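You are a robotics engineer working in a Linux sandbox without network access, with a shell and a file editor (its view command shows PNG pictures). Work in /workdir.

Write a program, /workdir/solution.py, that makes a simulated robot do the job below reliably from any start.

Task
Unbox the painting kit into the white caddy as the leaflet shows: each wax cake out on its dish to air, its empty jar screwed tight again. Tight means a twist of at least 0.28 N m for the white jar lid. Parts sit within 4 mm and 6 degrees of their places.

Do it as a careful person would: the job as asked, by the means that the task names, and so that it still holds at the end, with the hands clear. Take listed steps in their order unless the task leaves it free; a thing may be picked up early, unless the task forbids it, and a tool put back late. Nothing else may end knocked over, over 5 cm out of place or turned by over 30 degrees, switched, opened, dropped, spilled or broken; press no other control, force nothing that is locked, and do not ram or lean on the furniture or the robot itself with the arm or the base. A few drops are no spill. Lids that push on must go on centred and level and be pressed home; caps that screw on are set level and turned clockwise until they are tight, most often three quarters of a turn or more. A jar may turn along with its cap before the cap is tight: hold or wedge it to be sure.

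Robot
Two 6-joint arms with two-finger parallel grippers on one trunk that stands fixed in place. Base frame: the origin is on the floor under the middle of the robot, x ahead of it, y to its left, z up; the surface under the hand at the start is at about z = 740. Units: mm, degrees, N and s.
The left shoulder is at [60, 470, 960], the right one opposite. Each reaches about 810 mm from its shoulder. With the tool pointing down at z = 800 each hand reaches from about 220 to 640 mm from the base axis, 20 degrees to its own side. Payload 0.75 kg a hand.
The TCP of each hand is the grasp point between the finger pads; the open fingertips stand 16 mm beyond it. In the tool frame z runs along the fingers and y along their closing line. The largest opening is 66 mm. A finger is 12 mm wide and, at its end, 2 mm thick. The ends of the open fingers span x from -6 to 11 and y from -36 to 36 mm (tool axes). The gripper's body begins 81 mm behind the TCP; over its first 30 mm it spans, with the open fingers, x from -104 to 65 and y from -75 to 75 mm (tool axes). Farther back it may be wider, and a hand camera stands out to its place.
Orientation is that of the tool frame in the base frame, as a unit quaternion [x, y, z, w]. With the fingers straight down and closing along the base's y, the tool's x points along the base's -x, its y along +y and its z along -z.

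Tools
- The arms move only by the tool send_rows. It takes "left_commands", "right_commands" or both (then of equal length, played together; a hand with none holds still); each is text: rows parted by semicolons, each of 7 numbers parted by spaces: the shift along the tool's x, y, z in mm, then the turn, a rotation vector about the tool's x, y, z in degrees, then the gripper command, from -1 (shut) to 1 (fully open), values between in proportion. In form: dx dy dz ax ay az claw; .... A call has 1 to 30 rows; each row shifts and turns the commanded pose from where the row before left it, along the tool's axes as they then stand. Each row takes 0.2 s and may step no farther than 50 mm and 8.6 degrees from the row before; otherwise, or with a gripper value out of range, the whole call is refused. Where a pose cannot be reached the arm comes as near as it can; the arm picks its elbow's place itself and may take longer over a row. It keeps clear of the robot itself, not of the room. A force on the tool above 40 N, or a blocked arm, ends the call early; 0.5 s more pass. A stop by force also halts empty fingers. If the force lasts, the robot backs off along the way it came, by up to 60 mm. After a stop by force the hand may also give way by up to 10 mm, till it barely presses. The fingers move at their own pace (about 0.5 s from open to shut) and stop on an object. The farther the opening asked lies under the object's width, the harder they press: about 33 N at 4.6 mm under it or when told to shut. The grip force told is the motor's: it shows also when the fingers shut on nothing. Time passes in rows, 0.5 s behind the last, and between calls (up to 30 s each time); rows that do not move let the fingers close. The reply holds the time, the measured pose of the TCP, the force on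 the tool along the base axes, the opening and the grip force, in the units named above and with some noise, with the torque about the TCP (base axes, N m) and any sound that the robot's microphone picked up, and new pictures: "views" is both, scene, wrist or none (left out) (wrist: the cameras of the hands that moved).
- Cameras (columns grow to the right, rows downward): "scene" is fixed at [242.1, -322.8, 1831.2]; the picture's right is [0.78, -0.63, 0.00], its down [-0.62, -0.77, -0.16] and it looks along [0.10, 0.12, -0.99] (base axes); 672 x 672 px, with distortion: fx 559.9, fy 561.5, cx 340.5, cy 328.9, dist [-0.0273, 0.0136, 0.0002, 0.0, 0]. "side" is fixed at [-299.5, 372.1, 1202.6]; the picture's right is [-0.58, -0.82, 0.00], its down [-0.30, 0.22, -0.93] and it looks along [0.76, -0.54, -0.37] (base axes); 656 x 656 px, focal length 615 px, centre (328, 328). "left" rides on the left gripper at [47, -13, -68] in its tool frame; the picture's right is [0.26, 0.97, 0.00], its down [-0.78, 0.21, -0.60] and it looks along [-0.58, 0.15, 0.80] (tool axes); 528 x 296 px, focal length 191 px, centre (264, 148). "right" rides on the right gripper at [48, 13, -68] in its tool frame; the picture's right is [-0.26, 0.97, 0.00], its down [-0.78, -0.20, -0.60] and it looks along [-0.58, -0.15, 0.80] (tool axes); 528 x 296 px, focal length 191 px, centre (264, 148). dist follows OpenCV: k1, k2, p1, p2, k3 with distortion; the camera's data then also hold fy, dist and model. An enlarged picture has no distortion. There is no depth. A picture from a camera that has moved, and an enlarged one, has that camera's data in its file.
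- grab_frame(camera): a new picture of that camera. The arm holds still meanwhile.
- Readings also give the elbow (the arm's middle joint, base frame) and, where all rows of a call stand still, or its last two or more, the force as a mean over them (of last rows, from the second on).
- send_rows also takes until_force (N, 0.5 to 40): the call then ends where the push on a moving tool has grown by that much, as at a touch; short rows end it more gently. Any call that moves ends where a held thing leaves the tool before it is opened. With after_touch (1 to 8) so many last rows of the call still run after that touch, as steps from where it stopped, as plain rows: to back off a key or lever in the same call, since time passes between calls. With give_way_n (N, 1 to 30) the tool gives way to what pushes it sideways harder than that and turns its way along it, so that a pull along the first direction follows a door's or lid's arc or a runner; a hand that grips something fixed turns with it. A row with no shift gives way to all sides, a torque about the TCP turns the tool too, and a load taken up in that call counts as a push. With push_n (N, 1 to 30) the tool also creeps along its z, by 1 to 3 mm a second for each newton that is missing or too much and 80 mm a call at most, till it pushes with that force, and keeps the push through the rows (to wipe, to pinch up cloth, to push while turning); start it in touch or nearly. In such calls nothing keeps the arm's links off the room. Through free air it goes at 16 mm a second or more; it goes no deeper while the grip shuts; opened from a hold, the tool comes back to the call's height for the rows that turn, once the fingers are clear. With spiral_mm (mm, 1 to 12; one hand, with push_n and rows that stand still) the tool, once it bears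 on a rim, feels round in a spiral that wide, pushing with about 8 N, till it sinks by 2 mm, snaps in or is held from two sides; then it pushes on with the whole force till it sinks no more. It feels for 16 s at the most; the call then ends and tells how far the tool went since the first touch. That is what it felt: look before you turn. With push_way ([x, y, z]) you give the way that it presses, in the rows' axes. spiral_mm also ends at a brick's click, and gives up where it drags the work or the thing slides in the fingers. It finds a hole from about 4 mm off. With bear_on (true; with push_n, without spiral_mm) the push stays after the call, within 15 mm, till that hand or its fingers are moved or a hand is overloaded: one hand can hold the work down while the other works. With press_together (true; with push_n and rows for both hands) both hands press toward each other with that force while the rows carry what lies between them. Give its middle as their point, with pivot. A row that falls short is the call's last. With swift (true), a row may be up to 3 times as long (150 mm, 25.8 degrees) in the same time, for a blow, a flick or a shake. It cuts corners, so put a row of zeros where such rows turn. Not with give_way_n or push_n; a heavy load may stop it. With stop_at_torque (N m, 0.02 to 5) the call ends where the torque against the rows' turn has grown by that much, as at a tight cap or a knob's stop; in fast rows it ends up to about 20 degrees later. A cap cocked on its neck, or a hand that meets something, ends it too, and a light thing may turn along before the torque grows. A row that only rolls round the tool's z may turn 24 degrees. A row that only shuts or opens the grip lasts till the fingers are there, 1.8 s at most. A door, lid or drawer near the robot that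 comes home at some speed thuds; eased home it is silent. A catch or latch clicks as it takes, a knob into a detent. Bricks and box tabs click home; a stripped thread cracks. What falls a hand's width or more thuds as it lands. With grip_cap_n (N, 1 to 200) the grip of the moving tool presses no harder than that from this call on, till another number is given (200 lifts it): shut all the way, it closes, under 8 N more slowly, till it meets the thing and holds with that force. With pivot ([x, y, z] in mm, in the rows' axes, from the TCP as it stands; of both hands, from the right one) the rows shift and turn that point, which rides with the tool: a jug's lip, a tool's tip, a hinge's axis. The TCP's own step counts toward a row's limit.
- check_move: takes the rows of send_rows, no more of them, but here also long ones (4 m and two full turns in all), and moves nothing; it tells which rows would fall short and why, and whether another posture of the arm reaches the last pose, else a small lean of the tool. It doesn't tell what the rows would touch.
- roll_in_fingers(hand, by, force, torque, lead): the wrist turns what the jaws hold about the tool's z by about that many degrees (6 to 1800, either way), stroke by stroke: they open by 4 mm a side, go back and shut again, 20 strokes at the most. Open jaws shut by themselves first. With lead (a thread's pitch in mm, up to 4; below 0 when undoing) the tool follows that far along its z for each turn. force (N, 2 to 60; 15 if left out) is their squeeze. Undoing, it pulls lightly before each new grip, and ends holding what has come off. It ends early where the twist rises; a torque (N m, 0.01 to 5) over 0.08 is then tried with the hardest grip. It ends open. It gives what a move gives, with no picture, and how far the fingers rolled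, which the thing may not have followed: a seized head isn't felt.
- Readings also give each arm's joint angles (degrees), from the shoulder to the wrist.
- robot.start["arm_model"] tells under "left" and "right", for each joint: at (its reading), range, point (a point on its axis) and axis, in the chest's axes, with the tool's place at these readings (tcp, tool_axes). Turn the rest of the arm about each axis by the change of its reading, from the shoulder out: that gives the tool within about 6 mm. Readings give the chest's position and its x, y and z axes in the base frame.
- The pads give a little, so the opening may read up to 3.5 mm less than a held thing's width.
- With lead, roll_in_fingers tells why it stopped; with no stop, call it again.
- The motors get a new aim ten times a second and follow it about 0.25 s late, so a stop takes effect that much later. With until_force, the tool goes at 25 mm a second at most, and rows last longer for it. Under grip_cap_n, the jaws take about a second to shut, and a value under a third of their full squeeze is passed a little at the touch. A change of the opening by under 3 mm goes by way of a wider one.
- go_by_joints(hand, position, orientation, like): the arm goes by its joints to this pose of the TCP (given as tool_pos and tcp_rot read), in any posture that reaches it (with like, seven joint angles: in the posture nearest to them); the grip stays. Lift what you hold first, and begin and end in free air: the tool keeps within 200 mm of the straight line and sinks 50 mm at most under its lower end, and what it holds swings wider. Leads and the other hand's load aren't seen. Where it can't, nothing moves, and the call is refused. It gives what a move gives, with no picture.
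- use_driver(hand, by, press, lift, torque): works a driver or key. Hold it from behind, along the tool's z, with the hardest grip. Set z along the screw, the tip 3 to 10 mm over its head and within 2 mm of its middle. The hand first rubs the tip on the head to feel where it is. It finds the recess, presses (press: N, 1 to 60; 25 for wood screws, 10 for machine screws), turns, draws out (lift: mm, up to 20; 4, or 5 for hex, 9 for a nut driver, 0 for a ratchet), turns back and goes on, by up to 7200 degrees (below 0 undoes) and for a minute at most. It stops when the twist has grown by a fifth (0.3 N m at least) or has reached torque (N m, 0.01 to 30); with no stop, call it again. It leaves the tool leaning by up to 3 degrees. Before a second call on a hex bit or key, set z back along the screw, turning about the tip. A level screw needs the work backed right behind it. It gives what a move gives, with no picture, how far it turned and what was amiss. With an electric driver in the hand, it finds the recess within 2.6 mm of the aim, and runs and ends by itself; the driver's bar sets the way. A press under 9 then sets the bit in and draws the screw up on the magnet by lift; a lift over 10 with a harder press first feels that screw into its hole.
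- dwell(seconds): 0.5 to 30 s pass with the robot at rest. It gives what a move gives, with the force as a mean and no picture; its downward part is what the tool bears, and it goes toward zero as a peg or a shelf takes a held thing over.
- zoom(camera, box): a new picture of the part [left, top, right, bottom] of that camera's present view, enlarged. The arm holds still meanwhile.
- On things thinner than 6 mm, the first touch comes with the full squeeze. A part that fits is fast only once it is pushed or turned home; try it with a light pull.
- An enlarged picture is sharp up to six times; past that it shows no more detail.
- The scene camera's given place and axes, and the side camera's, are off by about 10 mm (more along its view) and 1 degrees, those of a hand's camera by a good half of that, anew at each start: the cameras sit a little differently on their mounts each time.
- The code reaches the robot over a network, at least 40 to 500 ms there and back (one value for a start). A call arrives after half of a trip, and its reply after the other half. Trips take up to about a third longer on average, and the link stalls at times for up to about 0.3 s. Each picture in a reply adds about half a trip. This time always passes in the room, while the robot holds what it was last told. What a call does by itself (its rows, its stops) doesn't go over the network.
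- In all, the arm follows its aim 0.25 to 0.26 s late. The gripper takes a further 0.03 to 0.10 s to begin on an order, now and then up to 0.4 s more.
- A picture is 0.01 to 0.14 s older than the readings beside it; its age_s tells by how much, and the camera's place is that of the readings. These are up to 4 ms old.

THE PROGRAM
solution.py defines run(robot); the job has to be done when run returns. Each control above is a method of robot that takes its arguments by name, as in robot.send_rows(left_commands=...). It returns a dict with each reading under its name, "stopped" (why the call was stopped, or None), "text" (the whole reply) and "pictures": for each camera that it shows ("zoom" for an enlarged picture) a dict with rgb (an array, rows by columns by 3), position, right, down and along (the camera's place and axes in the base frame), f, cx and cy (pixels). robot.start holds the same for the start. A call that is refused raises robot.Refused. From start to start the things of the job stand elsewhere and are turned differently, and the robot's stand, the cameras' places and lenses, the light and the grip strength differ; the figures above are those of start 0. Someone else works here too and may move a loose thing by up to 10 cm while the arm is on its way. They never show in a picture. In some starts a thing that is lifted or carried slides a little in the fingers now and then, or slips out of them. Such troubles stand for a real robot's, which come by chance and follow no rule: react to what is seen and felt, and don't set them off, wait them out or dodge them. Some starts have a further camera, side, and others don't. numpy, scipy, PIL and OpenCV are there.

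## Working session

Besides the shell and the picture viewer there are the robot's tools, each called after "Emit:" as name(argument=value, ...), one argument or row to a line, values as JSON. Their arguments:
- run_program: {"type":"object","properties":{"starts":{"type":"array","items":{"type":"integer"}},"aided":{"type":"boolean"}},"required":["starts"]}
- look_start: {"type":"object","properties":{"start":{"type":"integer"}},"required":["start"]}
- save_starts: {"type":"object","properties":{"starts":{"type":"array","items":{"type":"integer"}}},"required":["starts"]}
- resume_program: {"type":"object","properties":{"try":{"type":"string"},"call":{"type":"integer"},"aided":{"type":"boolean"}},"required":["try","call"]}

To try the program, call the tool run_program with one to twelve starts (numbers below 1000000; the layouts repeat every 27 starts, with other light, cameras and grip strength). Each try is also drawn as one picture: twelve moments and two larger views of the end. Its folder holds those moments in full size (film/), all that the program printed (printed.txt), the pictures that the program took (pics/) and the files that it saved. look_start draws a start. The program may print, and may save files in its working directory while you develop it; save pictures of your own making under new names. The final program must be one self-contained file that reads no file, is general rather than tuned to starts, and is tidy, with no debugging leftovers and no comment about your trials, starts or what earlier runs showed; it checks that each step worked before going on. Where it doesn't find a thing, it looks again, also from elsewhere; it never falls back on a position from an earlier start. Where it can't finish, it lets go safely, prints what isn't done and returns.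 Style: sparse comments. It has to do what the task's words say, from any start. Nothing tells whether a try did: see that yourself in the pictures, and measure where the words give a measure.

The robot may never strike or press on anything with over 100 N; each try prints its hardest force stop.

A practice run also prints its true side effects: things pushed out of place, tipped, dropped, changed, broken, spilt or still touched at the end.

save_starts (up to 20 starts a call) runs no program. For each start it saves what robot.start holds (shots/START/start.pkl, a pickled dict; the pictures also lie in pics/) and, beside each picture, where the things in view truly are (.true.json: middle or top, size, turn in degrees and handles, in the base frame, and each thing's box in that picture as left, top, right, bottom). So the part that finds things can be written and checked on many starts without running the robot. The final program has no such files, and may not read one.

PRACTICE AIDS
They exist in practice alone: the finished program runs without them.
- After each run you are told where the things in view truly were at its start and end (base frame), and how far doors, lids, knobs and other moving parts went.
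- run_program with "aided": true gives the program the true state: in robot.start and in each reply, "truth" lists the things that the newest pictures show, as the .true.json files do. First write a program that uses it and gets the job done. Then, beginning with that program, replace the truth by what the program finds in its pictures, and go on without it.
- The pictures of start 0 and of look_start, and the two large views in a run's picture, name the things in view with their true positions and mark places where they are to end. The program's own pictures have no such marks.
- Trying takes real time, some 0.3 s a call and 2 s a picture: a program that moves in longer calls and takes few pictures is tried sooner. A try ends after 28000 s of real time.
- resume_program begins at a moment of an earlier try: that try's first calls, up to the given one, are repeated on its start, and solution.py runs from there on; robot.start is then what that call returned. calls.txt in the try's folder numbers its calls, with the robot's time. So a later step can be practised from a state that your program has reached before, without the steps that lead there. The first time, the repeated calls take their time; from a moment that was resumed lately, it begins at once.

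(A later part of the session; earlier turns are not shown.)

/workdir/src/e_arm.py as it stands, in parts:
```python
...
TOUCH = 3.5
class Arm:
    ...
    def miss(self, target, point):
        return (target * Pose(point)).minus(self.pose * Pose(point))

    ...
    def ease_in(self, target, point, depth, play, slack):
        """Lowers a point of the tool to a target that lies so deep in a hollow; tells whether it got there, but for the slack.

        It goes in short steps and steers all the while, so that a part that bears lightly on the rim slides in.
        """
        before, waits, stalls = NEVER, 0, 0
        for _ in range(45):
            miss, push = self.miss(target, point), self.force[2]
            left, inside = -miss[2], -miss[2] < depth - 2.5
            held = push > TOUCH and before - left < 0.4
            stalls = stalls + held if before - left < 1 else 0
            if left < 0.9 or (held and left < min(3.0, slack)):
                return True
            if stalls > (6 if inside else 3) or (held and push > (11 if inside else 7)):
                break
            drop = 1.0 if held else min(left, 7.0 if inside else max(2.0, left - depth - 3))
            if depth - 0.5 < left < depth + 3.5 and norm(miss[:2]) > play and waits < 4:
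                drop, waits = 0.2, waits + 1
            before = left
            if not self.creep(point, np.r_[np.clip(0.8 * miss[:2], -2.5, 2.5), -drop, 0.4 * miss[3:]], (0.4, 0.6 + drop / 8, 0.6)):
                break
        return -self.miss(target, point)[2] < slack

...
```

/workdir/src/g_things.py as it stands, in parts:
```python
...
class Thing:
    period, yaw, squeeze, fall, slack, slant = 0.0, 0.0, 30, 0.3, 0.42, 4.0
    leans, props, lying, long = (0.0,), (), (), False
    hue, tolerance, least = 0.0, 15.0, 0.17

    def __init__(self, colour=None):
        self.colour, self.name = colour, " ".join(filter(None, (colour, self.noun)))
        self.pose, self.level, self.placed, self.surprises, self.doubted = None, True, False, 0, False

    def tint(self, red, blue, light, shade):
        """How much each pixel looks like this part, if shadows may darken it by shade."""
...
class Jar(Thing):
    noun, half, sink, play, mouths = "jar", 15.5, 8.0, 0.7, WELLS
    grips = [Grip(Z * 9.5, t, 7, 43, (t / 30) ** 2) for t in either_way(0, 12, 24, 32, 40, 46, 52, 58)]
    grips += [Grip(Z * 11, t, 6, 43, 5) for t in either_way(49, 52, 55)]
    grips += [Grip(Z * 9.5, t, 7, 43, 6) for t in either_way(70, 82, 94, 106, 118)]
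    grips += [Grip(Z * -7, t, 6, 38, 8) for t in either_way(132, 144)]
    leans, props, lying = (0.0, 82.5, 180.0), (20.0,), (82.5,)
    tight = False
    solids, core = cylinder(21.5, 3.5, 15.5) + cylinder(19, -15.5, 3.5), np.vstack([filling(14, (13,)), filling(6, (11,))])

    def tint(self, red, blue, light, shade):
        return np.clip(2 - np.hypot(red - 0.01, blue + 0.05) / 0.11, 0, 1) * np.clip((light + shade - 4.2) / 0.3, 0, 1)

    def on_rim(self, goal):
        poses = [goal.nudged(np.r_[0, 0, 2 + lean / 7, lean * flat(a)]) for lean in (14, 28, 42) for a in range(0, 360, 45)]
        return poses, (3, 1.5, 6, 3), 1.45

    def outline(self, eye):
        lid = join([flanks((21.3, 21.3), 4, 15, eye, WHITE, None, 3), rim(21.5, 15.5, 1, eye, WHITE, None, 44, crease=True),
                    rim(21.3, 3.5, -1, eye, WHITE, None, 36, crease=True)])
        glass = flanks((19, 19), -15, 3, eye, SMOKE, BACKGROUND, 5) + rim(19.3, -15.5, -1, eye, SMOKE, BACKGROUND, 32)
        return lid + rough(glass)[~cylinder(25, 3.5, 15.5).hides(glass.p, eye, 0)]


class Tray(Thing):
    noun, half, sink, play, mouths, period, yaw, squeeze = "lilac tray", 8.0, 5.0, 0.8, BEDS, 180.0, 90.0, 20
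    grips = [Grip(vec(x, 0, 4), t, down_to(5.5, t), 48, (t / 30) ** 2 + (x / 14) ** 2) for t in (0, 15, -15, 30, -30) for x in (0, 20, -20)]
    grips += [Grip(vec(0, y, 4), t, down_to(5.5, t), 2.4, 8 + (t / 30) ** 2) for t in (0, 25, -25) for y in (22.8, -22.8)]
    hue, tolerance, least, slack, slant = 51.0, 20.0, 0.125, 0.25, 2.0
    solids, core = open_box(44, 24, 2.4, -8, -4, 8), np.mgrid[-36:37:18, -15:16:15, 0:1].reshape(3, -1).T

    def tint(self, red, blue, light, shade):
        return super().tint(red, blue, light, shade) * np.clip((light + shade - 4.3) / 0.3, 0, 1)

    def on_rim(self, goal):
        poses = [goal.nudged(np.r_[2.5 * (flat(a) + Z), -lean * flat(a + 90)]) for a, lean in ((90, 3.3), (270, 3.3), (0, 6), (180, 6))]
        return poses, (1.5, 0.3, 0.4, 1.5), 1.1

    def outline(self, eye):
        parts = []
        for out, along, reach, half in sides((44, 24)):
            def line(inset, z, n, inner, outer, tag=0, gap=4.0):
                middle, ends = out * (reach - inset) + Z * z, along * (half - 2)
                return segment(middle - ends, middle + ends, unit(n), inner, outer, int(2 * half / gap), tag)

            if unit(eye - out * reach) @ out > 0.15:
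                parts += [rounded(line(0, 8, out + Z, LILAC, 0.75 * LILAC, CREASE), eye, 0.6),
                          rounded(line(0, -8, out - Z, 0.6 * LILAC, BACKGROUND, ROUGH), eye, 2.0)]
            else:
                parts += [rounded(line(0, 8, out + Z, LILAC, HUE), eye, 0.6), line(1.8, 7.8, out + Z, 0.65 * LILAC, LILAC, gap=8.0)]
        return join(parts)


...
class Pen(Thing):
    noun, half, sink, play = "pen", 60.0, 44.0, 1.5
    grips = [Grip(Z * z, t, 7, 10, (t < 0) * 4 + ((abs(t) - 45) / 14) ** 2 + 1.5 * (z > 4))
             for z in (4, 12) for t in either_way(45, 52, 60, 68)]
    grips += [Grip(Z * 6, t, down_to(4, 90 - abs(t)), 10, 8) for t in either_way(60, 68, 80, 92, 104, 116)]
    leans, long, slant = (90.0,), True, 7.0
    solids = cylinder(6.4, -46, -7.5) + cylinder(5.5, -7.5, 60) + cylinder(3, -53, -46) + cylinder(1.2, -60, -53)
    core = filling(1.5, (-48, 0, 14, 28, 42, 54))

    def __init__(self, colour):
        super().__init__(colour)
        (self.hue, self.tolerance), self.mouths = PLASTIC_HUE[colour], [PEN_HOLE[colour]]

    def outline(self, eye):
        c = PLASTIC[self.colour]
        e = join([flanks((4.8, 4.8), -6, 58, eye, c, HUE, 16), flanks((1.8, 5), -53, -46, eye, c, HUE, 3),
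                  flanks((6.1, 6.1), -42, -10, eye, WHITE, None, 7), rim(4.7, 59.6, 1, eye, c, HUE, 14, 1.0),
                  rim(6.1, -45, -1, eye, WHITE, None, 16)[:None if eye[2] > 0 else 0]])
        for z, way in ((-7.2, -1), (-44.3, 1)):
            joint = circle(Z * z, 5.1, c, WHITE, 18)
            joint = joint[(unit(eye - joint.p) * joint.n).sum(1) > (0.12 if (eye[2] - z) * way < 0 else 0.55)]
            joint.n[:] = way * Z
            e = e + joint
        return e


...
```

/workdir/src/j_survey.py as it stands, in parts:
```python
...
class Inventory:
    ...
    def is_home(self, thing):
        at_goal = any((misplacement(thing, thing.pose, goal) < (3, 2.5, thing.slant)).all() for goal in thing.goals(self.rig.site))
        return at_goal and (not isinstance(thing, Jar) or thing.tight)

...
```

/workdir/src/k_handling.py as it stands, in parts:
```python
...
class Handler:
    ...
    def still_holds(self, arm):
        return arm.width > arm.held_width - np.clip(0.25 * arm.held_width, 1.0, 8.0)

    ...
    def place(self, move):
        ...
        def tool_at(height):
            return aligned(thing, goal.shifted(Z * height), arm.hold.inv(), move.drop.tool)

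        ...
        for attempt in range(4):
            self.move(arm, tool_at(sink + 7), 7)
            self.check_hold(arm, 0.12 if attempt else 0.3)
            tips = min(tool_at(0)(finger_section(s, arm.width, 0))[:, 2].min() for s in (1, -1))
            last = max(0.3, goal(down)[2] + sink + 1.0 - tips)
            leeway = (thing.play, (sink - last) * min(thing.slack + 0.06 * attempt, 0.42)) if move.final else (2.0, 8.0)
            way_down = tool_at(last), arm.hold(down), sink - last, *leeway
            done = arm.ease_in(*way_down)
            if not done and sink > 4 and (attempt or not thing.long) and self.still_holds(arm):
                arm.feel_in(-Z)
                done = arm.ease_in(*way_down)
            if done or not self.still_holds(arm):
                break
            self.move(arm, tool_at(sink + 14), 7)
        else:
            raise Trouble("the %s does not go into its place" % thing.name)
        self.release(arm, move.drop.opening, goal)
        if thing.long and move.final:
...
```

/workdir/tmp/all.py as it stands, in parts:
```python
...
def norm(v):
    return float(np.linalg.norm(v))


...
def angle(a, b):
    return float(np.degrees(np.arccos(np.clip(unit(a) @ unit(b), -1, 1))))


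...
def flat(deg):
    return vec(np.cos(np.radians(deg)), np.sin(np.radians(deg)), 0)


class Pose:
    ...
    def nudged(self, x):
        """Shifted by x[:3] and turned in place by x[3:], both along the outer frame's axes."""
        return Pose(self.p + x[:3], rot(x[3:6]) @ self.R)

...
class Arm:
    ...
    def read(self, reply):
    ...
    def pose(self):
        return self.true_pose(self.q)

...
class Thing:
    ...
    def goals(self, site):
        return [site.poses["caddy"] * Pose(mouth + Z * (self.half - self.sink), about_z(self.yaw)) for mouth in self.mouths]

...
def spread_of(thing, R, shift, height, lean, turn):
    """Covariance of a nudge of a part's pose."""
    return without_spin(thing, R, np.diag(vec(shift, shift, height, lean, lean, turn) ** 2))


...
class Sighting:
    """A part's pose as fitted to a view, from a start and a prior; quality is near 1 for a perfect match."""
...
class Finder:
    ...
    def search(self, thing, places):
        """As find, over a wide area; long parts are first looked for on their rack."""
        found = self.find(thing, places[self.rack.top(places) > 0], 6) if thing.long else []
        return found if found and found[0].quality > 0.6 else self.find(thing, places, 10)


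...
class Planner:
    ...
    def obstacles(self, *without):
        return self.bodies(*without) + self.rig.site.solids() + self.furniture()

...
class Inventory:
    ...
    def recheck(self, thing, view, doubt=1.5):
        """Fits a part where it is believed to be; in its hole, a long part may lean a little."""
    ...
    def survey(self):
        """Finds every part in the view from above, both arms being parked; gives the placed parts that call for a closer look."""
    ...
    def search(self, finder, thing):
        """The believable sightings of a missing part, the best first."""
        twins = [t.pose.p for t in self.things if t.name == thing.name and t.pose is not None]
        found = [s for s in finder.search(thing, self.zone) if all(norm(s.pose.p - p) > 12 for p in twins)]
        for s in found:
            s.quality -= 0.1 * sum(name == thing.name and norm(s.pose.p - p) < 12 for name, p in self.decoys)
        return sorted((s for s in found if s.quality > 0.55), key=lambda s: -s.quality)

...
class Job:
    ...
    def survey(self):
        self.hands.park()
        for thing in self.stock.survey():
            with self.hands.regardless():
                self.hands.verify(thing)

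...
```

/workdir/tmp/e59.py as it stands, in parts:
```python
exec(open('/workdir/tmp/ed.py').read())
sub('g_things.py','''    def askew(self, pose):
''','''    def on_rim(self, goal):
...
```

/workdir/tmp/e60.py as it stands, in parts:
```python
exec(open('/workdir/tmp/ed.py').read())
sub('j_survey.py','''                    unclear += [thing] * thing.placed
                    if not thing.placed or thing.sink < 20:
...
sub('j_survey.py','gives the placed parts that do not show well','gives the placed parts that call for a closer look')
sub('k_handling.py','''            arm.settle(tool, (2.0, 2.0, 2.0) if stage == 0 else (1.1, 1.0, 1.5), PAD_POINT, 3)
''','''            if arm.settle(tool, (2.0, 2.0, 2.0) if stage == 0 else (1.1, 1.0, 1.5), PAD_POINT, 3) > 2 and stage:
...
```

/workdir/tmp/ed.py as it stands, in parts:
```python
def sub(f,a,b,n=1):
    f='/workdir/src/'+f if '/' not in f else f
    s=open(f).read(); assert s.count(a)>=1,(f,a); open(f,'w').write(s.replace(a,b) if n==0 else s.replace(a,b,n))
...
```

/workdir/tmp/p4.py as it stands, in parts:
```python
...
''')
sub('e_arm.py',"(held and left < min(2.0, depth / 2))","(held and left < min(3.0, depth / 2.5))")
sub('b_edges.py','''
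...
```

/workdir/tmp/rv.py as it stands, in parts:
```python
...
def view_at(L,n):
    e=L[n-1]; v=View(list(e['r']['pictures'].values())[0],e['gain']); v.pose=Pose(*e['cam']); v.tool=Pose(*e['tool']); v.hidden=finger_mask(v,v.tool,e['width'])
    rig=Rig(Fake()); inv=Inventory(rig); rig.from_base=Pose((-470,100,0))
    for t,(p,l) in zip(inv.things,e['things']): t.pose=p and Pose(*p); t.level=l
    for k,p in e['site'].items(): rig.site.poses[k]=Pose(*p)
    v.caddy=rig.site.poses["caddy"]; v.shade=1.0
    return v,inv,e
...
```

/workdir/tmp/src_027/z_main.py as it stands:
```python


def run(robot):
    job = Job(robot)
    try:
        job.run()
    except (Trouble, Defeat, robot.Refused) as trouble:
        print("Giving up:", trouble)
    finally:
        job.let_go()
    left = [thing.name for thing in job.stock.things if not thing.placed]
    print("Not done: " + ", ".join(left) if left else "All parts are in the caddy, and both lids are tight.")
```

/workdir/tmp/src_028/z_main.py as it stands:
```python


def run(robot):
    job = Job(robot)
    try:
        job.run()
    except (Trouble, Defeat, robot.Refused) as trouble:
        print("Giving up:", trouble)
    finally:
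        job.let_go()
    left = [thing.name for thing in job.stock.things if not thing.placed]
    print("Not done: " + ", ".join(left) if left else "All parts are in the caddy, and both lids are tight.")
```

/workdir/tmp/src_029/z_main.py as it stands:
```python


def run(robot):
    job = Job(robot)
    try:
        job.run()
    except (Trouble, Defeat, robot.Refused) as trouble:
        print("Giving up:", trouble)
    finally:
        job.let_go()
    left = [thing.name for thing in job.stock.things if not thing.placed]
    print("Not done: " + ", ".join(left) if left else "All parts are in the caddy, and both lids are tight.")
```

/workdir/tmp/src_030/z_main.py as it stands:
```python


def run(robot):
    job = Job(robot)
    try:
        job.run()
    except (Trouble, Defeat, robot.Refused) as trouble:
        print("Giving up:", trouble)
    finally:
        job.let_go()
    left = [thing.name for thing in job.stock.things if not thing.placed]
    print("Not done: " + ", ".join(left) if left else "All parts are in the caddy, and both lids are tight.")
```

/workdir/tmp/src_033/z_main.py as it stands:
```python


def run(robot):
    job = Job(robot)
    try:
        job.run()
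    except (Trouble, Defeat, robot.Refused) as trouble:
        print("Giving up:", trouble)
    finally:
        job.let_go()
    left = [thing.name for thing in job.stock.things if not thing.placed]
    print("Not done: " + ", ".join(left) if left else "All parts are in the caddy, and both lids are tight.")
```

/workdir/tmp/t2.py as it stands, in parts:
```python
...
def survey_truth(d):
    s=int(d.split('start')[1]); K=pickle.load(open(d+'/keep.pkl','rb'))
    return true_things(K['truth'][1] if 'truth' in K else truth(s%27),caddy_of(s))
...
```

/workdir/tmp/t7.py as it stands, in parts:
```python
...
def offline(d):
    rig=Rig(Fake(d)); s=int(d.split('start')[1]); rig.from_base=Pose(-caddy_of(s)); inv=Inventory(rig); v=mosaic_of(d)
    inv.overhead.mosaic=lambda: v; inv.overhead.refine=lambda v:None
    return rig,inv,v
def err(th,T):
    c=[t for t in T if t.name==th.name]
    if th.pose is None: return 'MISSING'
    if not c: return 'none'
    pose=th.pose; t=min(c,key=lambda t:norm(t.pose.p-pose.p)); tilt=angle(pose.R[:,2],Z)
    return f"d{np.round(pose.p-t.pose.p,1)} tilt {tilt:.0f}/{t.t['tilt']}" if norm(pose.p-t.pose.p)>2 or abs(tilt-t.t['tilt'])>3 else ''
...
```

```bash
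cd /workdir; sed -n 110,122p runs/028_start53/out.txt | cut -c1-330; grep -n "true tilt 6" runs/029_start56/out.txt | head -2 | cut -c1-200; n=$(grep -n "seek jar.*true tilt 6" runs/029_start56/out.txt | head -1 | cut -d: -f1); sed -n $((n-8)),$((n+1))p runs/029_start56/out.txt | cut -c1-330; cat tmp/sa.txt | cut -c1-260; cat src/c_model.py | head -90
```

```text
  settle [1.77 0.89 2.22] -> [-0.33 -0.15 -0.33 -0.07 -0.07  0.01] 0.3 in 1 F [-4.5 -4.9  1.7]
  grip 145 (0, 200) 36.8 31.1 F [-5.3 -5.2  1.6]
  strain True w 36.8 [(7.4, -0.02, -0.01), (8.3, 0.18, 0.1), (9.2, 0.4, 0.29), (9.3, 0.41, 0.29), (9.8, 0.45, 0.39), (9.8, 0.48, 0.38)]
  grip 151 (56,) 55.6 0.1 F [-1.5 -1.8  1.5]
  look 158 left  [ 0.09  0.13 -0.07 -0.04 -0.04 -0.18] F [-5.2  6.3 -0.4]
  hold q 0.81 shown 0.68 d [-0.2   0.03  0.09  0.    0.03 -0.  ] w 41.6 [-62.99 106.1  802.46] tilt 0.1 err [ 0.01  0.1  -1.04] true tilt 0 yaw 105.0
  look 160 left  [-0.08  0.07  0.11 -0.01 -0.01 -0.01] F [-3.7  4.7  1.3]
  hold q 0.84 shown 0.68 d [-0.02  0.04  0.15  0.    0.03 -0.  ] w 41.6 [-61.42 104.55 785.81] tilt 0.0 err [ 0.58  0.55 -0.69] true tilt 0 yaw 105.0
  ease True (7.7, 0.7) (-0.3 -0.5 12.9 F0) (0.7 -1.9 13.5 F2) (0.6 -1.6 11.1 F1) (1.0 -1.1 10.9 F1) (-1.4 1.9 8.2 F1) (-0.4 1.2 8.4 F1) (0.2 0.2 8.4 F0) (-0.2 0.3 7.3 F2) (1.1 -1.0 4.3 F3) (0.9 -0.7 3.1 F4) (1.2 -0.9 2.9 F8)
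  grip 171 (55,) 55.6 0.0 F [-4.6  5.7  0.6]
  look 173 left  [-0.18  0.38 -0.22 -0.07 -0.01  0.01] F [ 1.4 -0.7 -3.6]
  seek jar q 0.87 shown 1.00 tint 1.00 [-62.47 106.65 772.47] tilt 0.1 err [-1.47  1.65 -2.03] true tilt 6 yaw 105.0 
  => placed [2.19 0.03 0.11]
72:  hold q 0.67 shown 0.72 d [-0.34  0.    0.44  0.01  0.06  0.  ] w 41.4 [-136.29  122.57 1107.44] tilt 61.6 err [-0.28 -0.75  0.72] true tilt 62 yaw 162.0
111:  hold q 0.93 shown 0.74 d [-0.26  0.04  0.48  0.03  0.09  0.01] w 41.8 [-138.03  122.59 1107.82] tilt 61.7 err [-0.03 -0.73  1.11] true tilt 62 yaw -38.0
  grip 285 (0, 30) 41.4 F [-1.5  1.3  0.5]
  look 288 left  [ 0.16  0.08  0.08  0.01 -0.01 -0.02] F [-2.6  5.   0.7]
  hold q 0.88 shown 0.74 d [-0.06  0.13  0.25  0.02  0.05 -0.  ] w 41.4 [-63.53 106.52 799.6 ] tilt 0.7 err [-0.54  0.53 -0.9 ] true tilt 0 yaw -176.0
  look 290 left  [-0.11  0.25 -0.37  0.05  0.02  0.05] F [ 0.2 -0.7  3.1]
  hold q 0.90 shown 0.72 d [ 0.01  0.02 -0.08  0.   -0.01 -0.  ] w 41.4 [-63.44 107.37 785.15] tilt 0.5 err [-0.45  0.38 -0.35] true tilt 0 yaw -175.0
  ease True (7.7, 0.7) (-2.4 2.2 12.7 F0) (-1.1 1.1 9.0 F1) (-1.5 1.6 7.0 F1) (-0.6 0.6 4.8 F2) (0.4 -0.6 2.0 F5) (0.6 -0.7 1.8 F8)
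  grip 296 (55,) 55.5 F [-2.1  3.2  1.3]
  look 298 left  [ 0.14 -0.05  0.27 -0.12 -0.01  0.02] F [ 0.9 -3.2 -3. ]
  seek jar q 0.97 shown 1.00 tint 1.00 [-62.28 105.97 772.43] tilt 0.1 err [-1.28  0.97 -2.07] true tilt 6 yaw -175.0 
  => placed [1.59 0.07 0.09]


# ---------------------------------------------------------------- the caddy, the board and the cartons
# The work frame starts under the caddy's middle, with x toward its tall rail and the base frame's heights.

TABLE, BOARD, FLOOR, RIM, DECK, RAIL, RACK = 740.0, 749.0, 753.0, 769.0, 765.0, 801.0, 771.0
COLOUR_SIDE = {"pink": 1.0, "blue": -1.0}
DISH = {c: vec(-61, 36 * s, DECK) for c, s in COLOUR_SIDE.items()}
TUBE_HOLE = {c: vec(65, 105 * s, RAIL) for c, s in COLOUR_SIDE.items()}
PEN_HOLE = {c: vec(65, 52 * s, RAIL) for c, s in COLOUR_SIDE.items()}
WELLS = [vec(-61, 105 * s, DECK) for s in (1, -1)]
BEDS = [vec(-1, 62 * s, DECK) for s in (1, -1)]
SLOT = vec(65, 0, RAIL)
CARTON_HALF, BOARD_HALF = (138.0, 108.0), (160.0, 400.0)
RINGS = [(c, place[c], r) for c in COLOUR_SIDE for place, r in ((DISH, 17.0), (TUBE_HOLE, 13.4), (PEN_HOLE, 6.9))]


def sides(half):
    return (X, Y, half[0], half[1]), (-X, Y, half[0], half[1]), (Y, X, half[1], half[0]), (-Y, X, half[1], half[0])


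def caddy_edges():
    parts = [rectangle(SLOT, 3.25, 5.75, BLACK, WHITE, 1.5), rectangle(vec(67.5, 0, RAIL), 22.5, 135, WHITE, None, 6)]
    for colour, centre, r in RINGS:
        count = int(2 * r) + 16
        parts += [circle(centre + 0.3 * Z, r + 4.3, RING[colour], WHITE, count),
                  circle(centre + 0.3 * Z, r + 0.9, WHITE, RING[colour], count, FINE)]
    for s, well, bed in zip((1, -1), WELLS, BEDS):
        parts += [circle(well, 19.85, SHADE, WHITE, 36), rectangle(bed, 25.2, 45.2, SHADE, WHITE, 5),
                  segment((-90, 135 * s, DECK), (45, 135 * s, DECK), s * Y, WHITE, None, 22)]
    return join(parts + [segment((-90, -135, DECK), (-90, 135, DECK), -X, WHITE, None, 44)])


def carton_edges(eye):
    parts = []
    for out, along, reach, half in sides(CARTON_HALF):
        for face, inset, foot, colour in ((out, 0.0, (0.0, 750.6), WOOD), (-out, 3.1, (4.8, FLOOR), CREAM)):
            p = out * (reach - inset - 1.4 * (face @ out)) + Z * (RIM - 1.3)
            k = unit(np.cross(along, eye - p))
            p = p + 1.4 * k * np.sign(k @ face)
            low = out * (reach - foot[0]) + Z * foot[1]
            if (eye - low) @ face > 0:
                p = low
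            parts.append(segment(p - along * (half - 14), p + along * (half - 14), face, PURPLE, colour, 22))
    return join(parts)


def board_edges(eye):
    parts = []
    for out, along, reach, half in sides(BOARD_HALF):
        p = out * reach + Z * (BOARD - 0.9)
        e = segment(p - along * half, p + along * half, out, WOOD, GREEN, int(half / 8))
        parts.append(e if (eye - p) @ out < 0 else e[:0])
    return join(parts)


CADDY_EDGES = caddy_edges()
CARTON_SOLIDS = open_box(*CARTON_HALF, 3, BOARD, FLOOR, RIM)
RACK_SOLIDS = sum((box((x, x + 7), (-77, 77), (FLOOR, RACK)) for x in (-67, 8)), Solids())
RACK_SOLIDS += sum((box((x, x + 7), (y - 2.5, y + 2.5), (RACK, 778)) for x in (-67, 8) for y in (-66, -44, 44, 66)), Solids())
RACK_TOP = box((-67, 15), (-77, 77), (FLOOR, RACK))
FIXTURES = {
    "caddy": (Pose(), lambda eye: CADDY_EDGES, box((-90, 90), (-135, 135), (BOARD, DECK)) + box((45, 90), (-135, 135), (BOARD, RAIL))),
    "board": (Pose((-25, 0, 0)), board_edges, box((-160, 160), (-400, 400), (TABLE, BOARD)) + box((-235, 900), (-900, 900), (600, TABLE))),
    "left carton": (Pose((-25, 282, 0)), carton_edges, CARTON_SOLIDS),
    "right carton": (Pose((-25, -282, 0)), carton_edges, CARTON_SOLIDS + RACK_SOLIDS)}


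class Site:
    """Where the fixtures stand in the work frame."""

    def __init__(self):
        self.poses = {name: entry[0] for name, entry in FIXTURES.items()}
        self.clutter = Solids()

    def solids(self):
        return sum((FIXTURES[name][2].moved(pose) for name, pose in self.poses.items()), Solids())

    def edges(self, view, names=FIXTURES, margin=-40):
        """The fixtures' edges that the view should show."""
        eye = view.pose.p
        e = join([FIXTURES[n][1](self.poses[n].inv()(eye)).moved(self.poses[n]) for n in names])
        e = e[view.inside(view.project(e.p), margin) & ((e.p - eye) @ view.pose.R[:, 2] > 25)]
        e = e[(e.tag != FINE) | (view.f / np.linalg.norm(e.p - eye, axis=1) > 2.2)]
        return e[~(self.solids() + self.clutter).hides(e.p, eye, 1.4)]

    def marks(self):
        """Points on the coloured rings and on the cartons' walls, by colour."""
        marks = {c: self.poses["caddy"](np.vstack([circle(p, r + 2.6, WHITE, None, 16).p for k, p, r in RINGS if k == c]))
                 for c in COLOUR_SIDE}
```

```bash
cd /workdir; cat > tmp/t62.py <<'EOF'
exec(open('/workdir/tmp/rv.py').read().split("if __name__")[0])
import time
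B=pickle.load(open('tmp/homes.pkl','rb')); t0=time.time(); R=[]
for d,n,C,e in B:
    i=e['sights'][0][0]
    if i not in (2,3): continue
    v,inv,e=view_at([e],1); th=inv.things[i]; th.tight=True
    c=[t for t in e['r']['truth'] if 'wax jar' in t['name'] and 'lid' not in t['name']]
    if not c: continue
    t=min(c,key=lambda t:norm(np.array(t['centre'])-C-th.pose.p))
    if t['tilt']>10: continue
    lev=inv.recheck(th,v); goal=min(th.goals(inv.rig.site),key=lambda g:norm(g.p-th.pose.p)); around=inv.planner.obstacles(th)
    foot=Pose(goal(-15.5*Z))
    starts=[(foot.nudged(np.r_[0,0,2,6*flat(a)])*foot.inv()*goal) for a in range(0,360,45)]
    S=[Sighting(th,v,around,s,spread_of(th,s.R,0.5,0.3,1,1),2) for s in starts]; b=max(S,key=lambda s:s.evidence)
    l2=Sighting(th,v,around,goal,spread_of(th,goal.R,0.5,0.3,0.3,1),2)
    free=Sighting(th,v,around,lev.pose,spread_of(th,goal.R,2,2,5,1),2)
    R.append((norm((lev.pose.p-goal.p)[:2]),d,n,t['tilt'],lev.evidence,l2.evidence,b.evidence,b.evidence/lev.evidence,angle(free.pose.R[:,2],Z),free.pose.p[2]-goal.p[2],free.evidence))
R.sort(key=lambda r:-r[0]); print(len(R),'%.0fs'%(time.time()-t0))
for r in R[:16]: print('off %.2f %s %d tilt %d | ev level %.1f at goal %.1f cocked %.1f x%.2f | free lean %.1f dz %.1f ev %.1f'%r)
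print(np.percentile([r[0] for r in R],[10,50,75,90,95]).round(2), 'ratio',np.sort([r[7] for r in R])[-8:].round(2),'lean',np.sort([r[8] for r in R])[-8:].round(1))
EOF
python3 tmp/t62.py; cat tmp/sa.txt | cut -c1-260
```

```text
96 13s
off 2.21 028_start53 173 tilt 6 | ev level 43.5 at goal 18.8 cocked 42.7 x0.98 | free lean 2.9 dz -0.1 ev 44.6
off 1.61 029_start56 298 tilt 6 | ev level 50.0 at goal 43.5 cocked 50.0 x1.00 | free lean 3.4 dz 0.1 ev 50.0
off 1.39 027_start33 166 tilt 0 | ev level 44.0 at goal 29.7 cocked 19.3 x0.44 | free lean 0.8 dz -1.8 ev 44.0
off 1.29 029_start55 172 tilt 0 | ev level 42.7 at goal 28.4 cocked 27.9 x0.65 | free lean 0.2 dz -1.5 ev 41.4
off 1.23 029_start59 167 tilt 0 | ev level 50.0 at goal 39.6 cocked 46.1 x0.92 | free lean 2.3 dz 0.2 ev 50.0
off 1.22 029_start58 298 tilt 0 | ev level 48.7 at goal 47.4 cocked 22.2 x0.46 | free lean 2.3 dz -0.7 ev 48.7
off 1.13 034_start125 124 tilt 0 | ev level 48.7 at goal 50.0 cocked 22.7 x0.47 | free lean 1.0 dz -0.6 ev 48.7
off 1.09 029_start55 128 tilt 0 | ev level 49.1 at goal 49.1 cocked 25.3 x0.52 | free lean 0.7 dz -1.1 ev 47.2
off 1.07 027_start41 191 tilt 0 | ev level 43.5 at goal 40.9 cocked 35.8 x0.82 | free lean 0.9 dz -0.5 ev 41.3
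off 1.07 028_start46 162 tilt 0 | ev level 44.0 at goal 41.4 cocked 22.7 x0.52 | free lean 0.3 dz -1.6 ev 44.0
off 1.07 027_start47 148 tilt 0 | ev level 42.7 at goal 29.7 cocked 16.7 x0.39 | free lean 1.0 dz -1.6 ev 42.7
off 1.06 027_start46 109 tilt 0 | ev level 47.4 at goal 47.4 cocked 39.6 x0.84 | free lean 2.2 dz -0.3 ev 48.7
off 1.05 034_start126 131 tilt 0 | ev level 43.5 at goal 48.7 cocked 33.1 x0.76 | free lean 2.5 dz 0.7 ev 45.9
off 1.05 029_start59 117 tilt 0 | ev level 49.5 at goal 48.5 cocked 28.4 x0.57 | free lean 0.7 dz -1.1 ev 49.5
off 1.03 028_start42 121 tilt 0 | ev level 49.8 at goal 49.8 cocked 15.1 x0.30 | free lean 0.9 dz -0.6 ev 49.8
off 1.03 028_start51 137 tilt 0 | ev level 47.4 at goal 48.7 cocked 21.9 x0.46 | free lean 1.1 dz -0.5 ev 48.7
[0.31 0.78 0.94 1.07 1.22] ratio [0.82 0.84 0.92 0.92 0.97 0.98 1.   1.04] lean [2.5 2.5 2.5 2.7 2.9 3.  3.4 3.8]
```

```bash
cd /workdir; python3 - <<'EOF'
import glob,re
import numpy as np
R=[]
for d in sorted(glob.glob('runs/02[5-9]_*')+glob.glob('runs/03[34]_*')):
    try: L=open(d+'/out.txt').read().split('\n')
    except: continue
    cur=None
    for k,l in enumerate(L):
        if l.startswith('TRANSFER'): cur=l
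        if l.startswith('  ease') and cur and ' jar ' in cur and 'final' in cur:
            P=re.findall(r'\((-?[\d.]+) (-?[\d.]+) (-?[\d.]+) F(-?\d+)\)',l)
            P=np.array(P,float)
            s=next((x for x in L[k:k+6] if 'seek jar' in x),'')
            m=re.search(r'true tilt (\d+)',s)
            R.append((P[-1,2],d[5:],l[7:12],P[-3:].tolist(),m and m.group(1)))
R.sort(reverse=True); print(len(R))
for r in R[:22]: print(r)
print(np.percentile([r[0] for r in R],[10,25,50,75,90]))
EOF
cat tmp/sa.txt | cut -c1-260; ps aux | grep t7.py | head -3
```

```text
149
(np.float64(6.3), '034_start124', 'False', [[-0.7, -0.1, 7.5, 1.0], [-0.1, -0.1, 6.6, 6.0], [0.2, -0.1, 6.3, 9.0]], None)
(np.float64(6.2), '034_start124', 'False', [[5.6, -0.9, 6.3, 6.0], [5.6, -0.5, 6.3, 7.0], [5.3, -0.1, 6.2, 8.0]], None)
(np.float64(3.0), '029_start55', 'True ', [[0.7, -1.4, 3.2, 7.0], [0.7, -1.4, 3.2, 6.0], [0.9, -1.4, 3.0, 9.0]], '0')
(np.float64(2.9), '033_start87', 'True ', [[1.2, -0.9, 3.2, 8.0], [1.3, -0.9, 3.2, 7.0], [1.0, -0.7, 2.9, 9.0]], '0')
(np.float64(2.9), '028_start53', 'True ', [[1.1, -1.0, 4.3, 3.0], [0.9, -0.7, 3.1, 4.0], [1.2, -0.9, 2.9, 8.0]], '6')
(np.float64(2.5), '033_start81', 'True ', [[0.4, -0.9, 4.2, 1.0], [0.7, -0.9, 2.6, 5.0], [0.8, -1.0, 2.5, 8.0]], '0')
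(np.float64(2.4), '029_start79', 'True ', [[1.1, -0.4, 3.5, 4.0], [0.9, -0.5, 2.4, 7.0], [1.0, -0.7, 2.4, 10.0]], '0')
(np.float64(2.3), '027_start33', 'True ', [[0.2, -0.5, 4.8, 2.0], [1.1, -0.8, 2.6, 4.0], [1.3, -0.8, 2.3, 6.0]], '17')
(np.float64(1.9), '027_start49', 'True ', [[1.2, -0.3, 3.6, 2.0], [1.0, 0.0, 2.0, 5.0], [1.1, -0.2, 1.9, 8.0]], '6')
(np.float64(1.8), '029_start56', 'True ', [[-0.6, 0.6, 4.8, 2.0], [0.4, -0.6, 2.0, 5.0], [0.6, -0.7, 1.8, 8.0]], '6')
(np.float64(1.7), '034_start124', 'True ', [[-0.5, 0.2, 4.1, 2.0], [-1.3, -0.0, 1.9, 7.0], [-0.9, 0.3, 1.7, 10.0]], '25')
(np.float64(1.4), '028_start42', 'True ', [[1.0, -0.7, 4.2, 2.0], [1.2, -0.6, 1.7, 2.0], [1.3, -0.8, 1.4, 6.0]], '0')
(np.float64(1.2), '026_start42', 'True ', [[1.3, -1.1, 4.1, 1.0], [1.1, -0.8, 1.3, 3.0], [1.1, -0.9, 1.2, 5.0]], '0')
(np.float64(1.0), '025_start36', 'True ', [[0.4, -0.3, 4.5, 2.0], [0.4, -1.1, 1.2, 5.0], [0.8, -1.1, 1.0, 5.0]], '0')
(np.float64(0.9), '025_start36', 'True ', [[0.0, -0.0, 6.5, 2.0], [-0.1, 0.2, 5.0, 1.0], [-0.0, 0.1, 0.9, 0.0]], '0')
(np.float64(0.8), '027_start28', 'True ', [[-1.4, 1.3, 6.1, 2.0], [0.2, -0.0, 4.5, 1.0], [-0.3, -0.8, 0.8, 1.0]], '0')
(np.float64(0.8), '025_start43', 'True ', [[0.4, -0.8, 7.1, 0.0], [-0.5, 0.4, 1.7, 2.0], [0.5, -0.0, 0.8, 2.0]], '0')
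(np.float64(0.8), '025_start35', 'True ', [[-1.1, -0.6, 6.6, 0.0], [-0.1, 0.2, 3.6, 2.0], [-0.3, 0.5, 0.8, 2.0]], '0')
(np.float64(0.8), '025_start35', 'True ', [[-1.3, -0.5, 6.3, 0.0], [-0.1, -1.2, 2.5, 2.0], [-0.4, -0.6, 0.8, 2.0]], '0')
(np.float64(0.7), '034_start126', 'True ', [[-0.5, -0.6, 4.2, 2.0], [0.6, 0.9, 2.1, 1.0], [0.8, 0.9, 0.7, 2.0]], '0')
(np.float64(0.7), '034_start126', 'True ', [[-0.9, -0.6, 6.4, 1.0], [-1.1, -0.8, 3.5, 2.0], [1.2, -0.6, 0.7, 2.0]], '0')
(np.float64(0.7), '034_start123', 'True ', [[0.4, 0.3, 7.4, 1.0], [-0.9, 0.0, 4.9, 2.0], [-0.2, -0.4, 0.7, 2.0]], '0')
[-0.8  -0.4   0.    0.5   0.82]
agent    14192  0.0  0.0   7696  3212 ?        S    08:09   0:00 timeout 560 python3 tmp/t7.py survey runs/011_start27 runs/011_start28 runs/012_start29 runs/012_start30 runs/012_start31 runs/012_start32 runs/012_start34 runs/012_start35 runs/012_start36 runs/012_start37 runs/012_start39 runs/012_start42 runs/012_start43 runs/012_start45
agent    14302  0.0  0.0   4320  2664 ?        S    08:10   0:00 grep t7.py
```

```bash
cd /workdir; cat > tmp/e63.py <<'EOF'
exec(open('/workdir/tmp/ed.py').read())
sub('g_things.py','''    period, yaw, squeeze, fall, slack, slant = 0.0, 0.0, 30, 0.3, 0.42, 4.0
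''','''    period, yaw, squeeze, fall, slack, bounds = 0.0, 0.0, 30, 0.3, 0.42, (3, 2.5, 4)
''')
sub('g_things.py','''    tight = False
''','''    slack, bounds, tight = 0.16, (1.5, 2.5, 4), False
''')
sub('g_things.py','hue, tolerance, least, slack, slant = 51.0, 20.0, 0.125, 0.25, 2.0','hue, tolerance, least, slack, bounds = 51.0, 20.0, 0.125, 0.25, (3, 2.5, 2)')
sub('g_things.py','leans, long, slant = (90.0,), True, 7.0','leans, long, bounds = (90.0,), True, (3, 2.5, 7)',0)
sub('j_survey.py','< (3, 2.5, thing.slant))','< thing.bounds)')
sub('e_arm.py','''            held = push > TOUCH and before - left < 0.4
''','''            held, deep = push > TOUCH and before - left < 0.4, inside and depth > 10
''')
sub('e_arm.py','(held and push > (11 if inside else 7))','(held and push > (11 if deep else 7))')
sub('e_arm.py','''            drop = 1.0 if held else min(left, 7.0 if inside else max(2.0, left - depth - 3))
''','''            drop = 1.0 if held else min(left, 7.0 if inside else max(2.0, left - depth - 3))
            if inside and not deep and push > TOUCH and norm(miss[:2]) > play:
                drop = 0.0
''')
sub('k_handling.py','''            if not done and sink > 4 and (attempt or not thing.long) and self.still_holds(arm):
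''','''            on_rim = (arm.pose.p - tool_at(sink).p)[2] > -2.5
            if not done and sink > 4 and (attempt or on_rim and not thing.long) and self.still_holds(arm):
''')
EOF
python3 tmp/e63.py; grep -n "slant" src/*.py exp/dbg.py; sleep 200; cat tmp/sa.txt | cut -c1-260
```

```text
start27 25s []
start28 27s []
start29 26s blue wax cake: MISSING; []
start30 27s []
start31 26s []
start32 26s []
start34 26s []
start35 23s []
start36 24s []
start37 23s jar: d[ -83.8 -424.3    4.1] tilt 0/20; []
start39 22s []
start42 23s []
start43 23s lilac tray: d[-0.7 -5.4  9.5] tilt 23/11; []
start45 22s []
```

```bash
cd /workdir; head -12 tmp/lib.py | cut -c1-200; cat > tmp/t64.py <<'EOF'
import sys; sys.argv=['x','none']
exec(open('/workdir/tmp/t7.py').read())
for d in ('runs/012_start37','runs/012_start43'):
  for old in (1,0):
    Tray.hue,Tray.tolerance,Tray.least=(48.0,15.0,0.17) if old else (51.0,20.0,0.125)
    rig,inv,v=offline(d); T=survey_truth(d); inv.survey()
    print(d[-7:],old,*[f'{t.name}: {err(t,T)};' for t in inv.things if err(t,T)],[(t.name,t.pose.p.round()) for t in inv.things[2:6]],flush=True)
print([(t.name,t.pose.p.round(),t.t['tilt']) for t in survey_truth('runs/012_start37')])
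EOF
grep -n "hue, tolerance" tmp/src_033/g_things.py; python3 tmp/t64.py
```

```text
import glob,pickle
src=''.join(open(f).read() for f in sorted(glob.glob('/workdir/src/[a-y]_*.py')))
exec(compile(src,'/workdir/tmp/all.py','exec'),globals())
open('/workdir/tmp/all.py','w').write(src)
import sys; sys.path.insert(0,'/workdir/tmp')
from mont import mont
np.set_printoptions(suppress=True,linewidth=200,precision=2)
def draw(v,e,pose=None,ok=None,k=1,im=None):
    if im is None:
        im=np.clip(v.img,0,255).astype(np.uint8); im=cv2.resize(im,None,fx=k,fy=k,interpolation=cv2.INTER_CUBIC)
    uv=(v.project(e.p if hasattr(e,'p') else e,pose)+0.5)*k-0.5
    for i,u in enumerate(uv):
67:    hue, tolerance, least = 0.0, 15.0, 0.17
143:    hue, tolerance, least = 58.0, 14.0, 0.15
start37 1 jar: d[ -83.8 -424.3    4.1] tilt 0/20; [('jar', array([-147.,  -11.,  764.])), ('jar', array([-63., 413., 760.])), ('lilac tray', array([ 38., 277., 761.])), ('lilac tray', array([154., 286., 754.]))]
start37 0 jar: d[ -83.8 -424.3    4.1] tilt 0/20; [('jar', array([-147.,  -11.,  764.])), ('jar', array([-63., 413., 760.])), ('lilac tray', array([ 38., 277., 761.])), ('lilac tray', array([154., 286., 754.]))]
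start43 1 lilac tray: d[-0.7 -5.4  9.5] tilt 23/11; [('jar', array([ 49., 324., 768.])), ('jar', array([-97., 424., 755.])), ('lilac tray', array([-30., 247., 761.])), ('lilac tray', array([149., 301., 763.]))]
start43 0 lilac tray: d[-0.7 -5.4  9.5] tilt 23/11; [('jar', array([ 49., 324., 768.])), ('jar', array([-97., 424., 755.])), ('lilac tray', array([-30., 247., 761.])), ('lilac tray', array([149., 301., 763.]))]
[('jar', array([-63., 414., 760.]), 20), ('pink wax cake', array([-105.,  330.,  758.]), 0), ('lilac tray', array([ 38., 277., 761.]), 0), ('pink pen', array([ -43., -228.,  778.]), 90), ('pink tube', array([ 163., -366.,  767.]), 0), ('blue wax cake', array([-105.,  234.,  758.]), 0), ('lilac tray', array([154., 286., 754.]), 10), ('blue pen', array([ -43., -338.,  778.]), 90), ('blue tube', array([-130., -365.,  780.]), 0), ('tweezers', array([ -43., -282.,  774.]), 90)]
```

```bash
cd /workdir; ./build.sh src/z_main.py exp/dbg.py exp/full.py; python3 -c "
import ast;ast.parse(open('solution.py').read())"; python3 -m pyflakes solution.py 2>&1 | head; df -h /workdir | tail -1
```

```text
python3.13: No module named pyflakes
/dev/vda        252G   13G   69G  16% /
```

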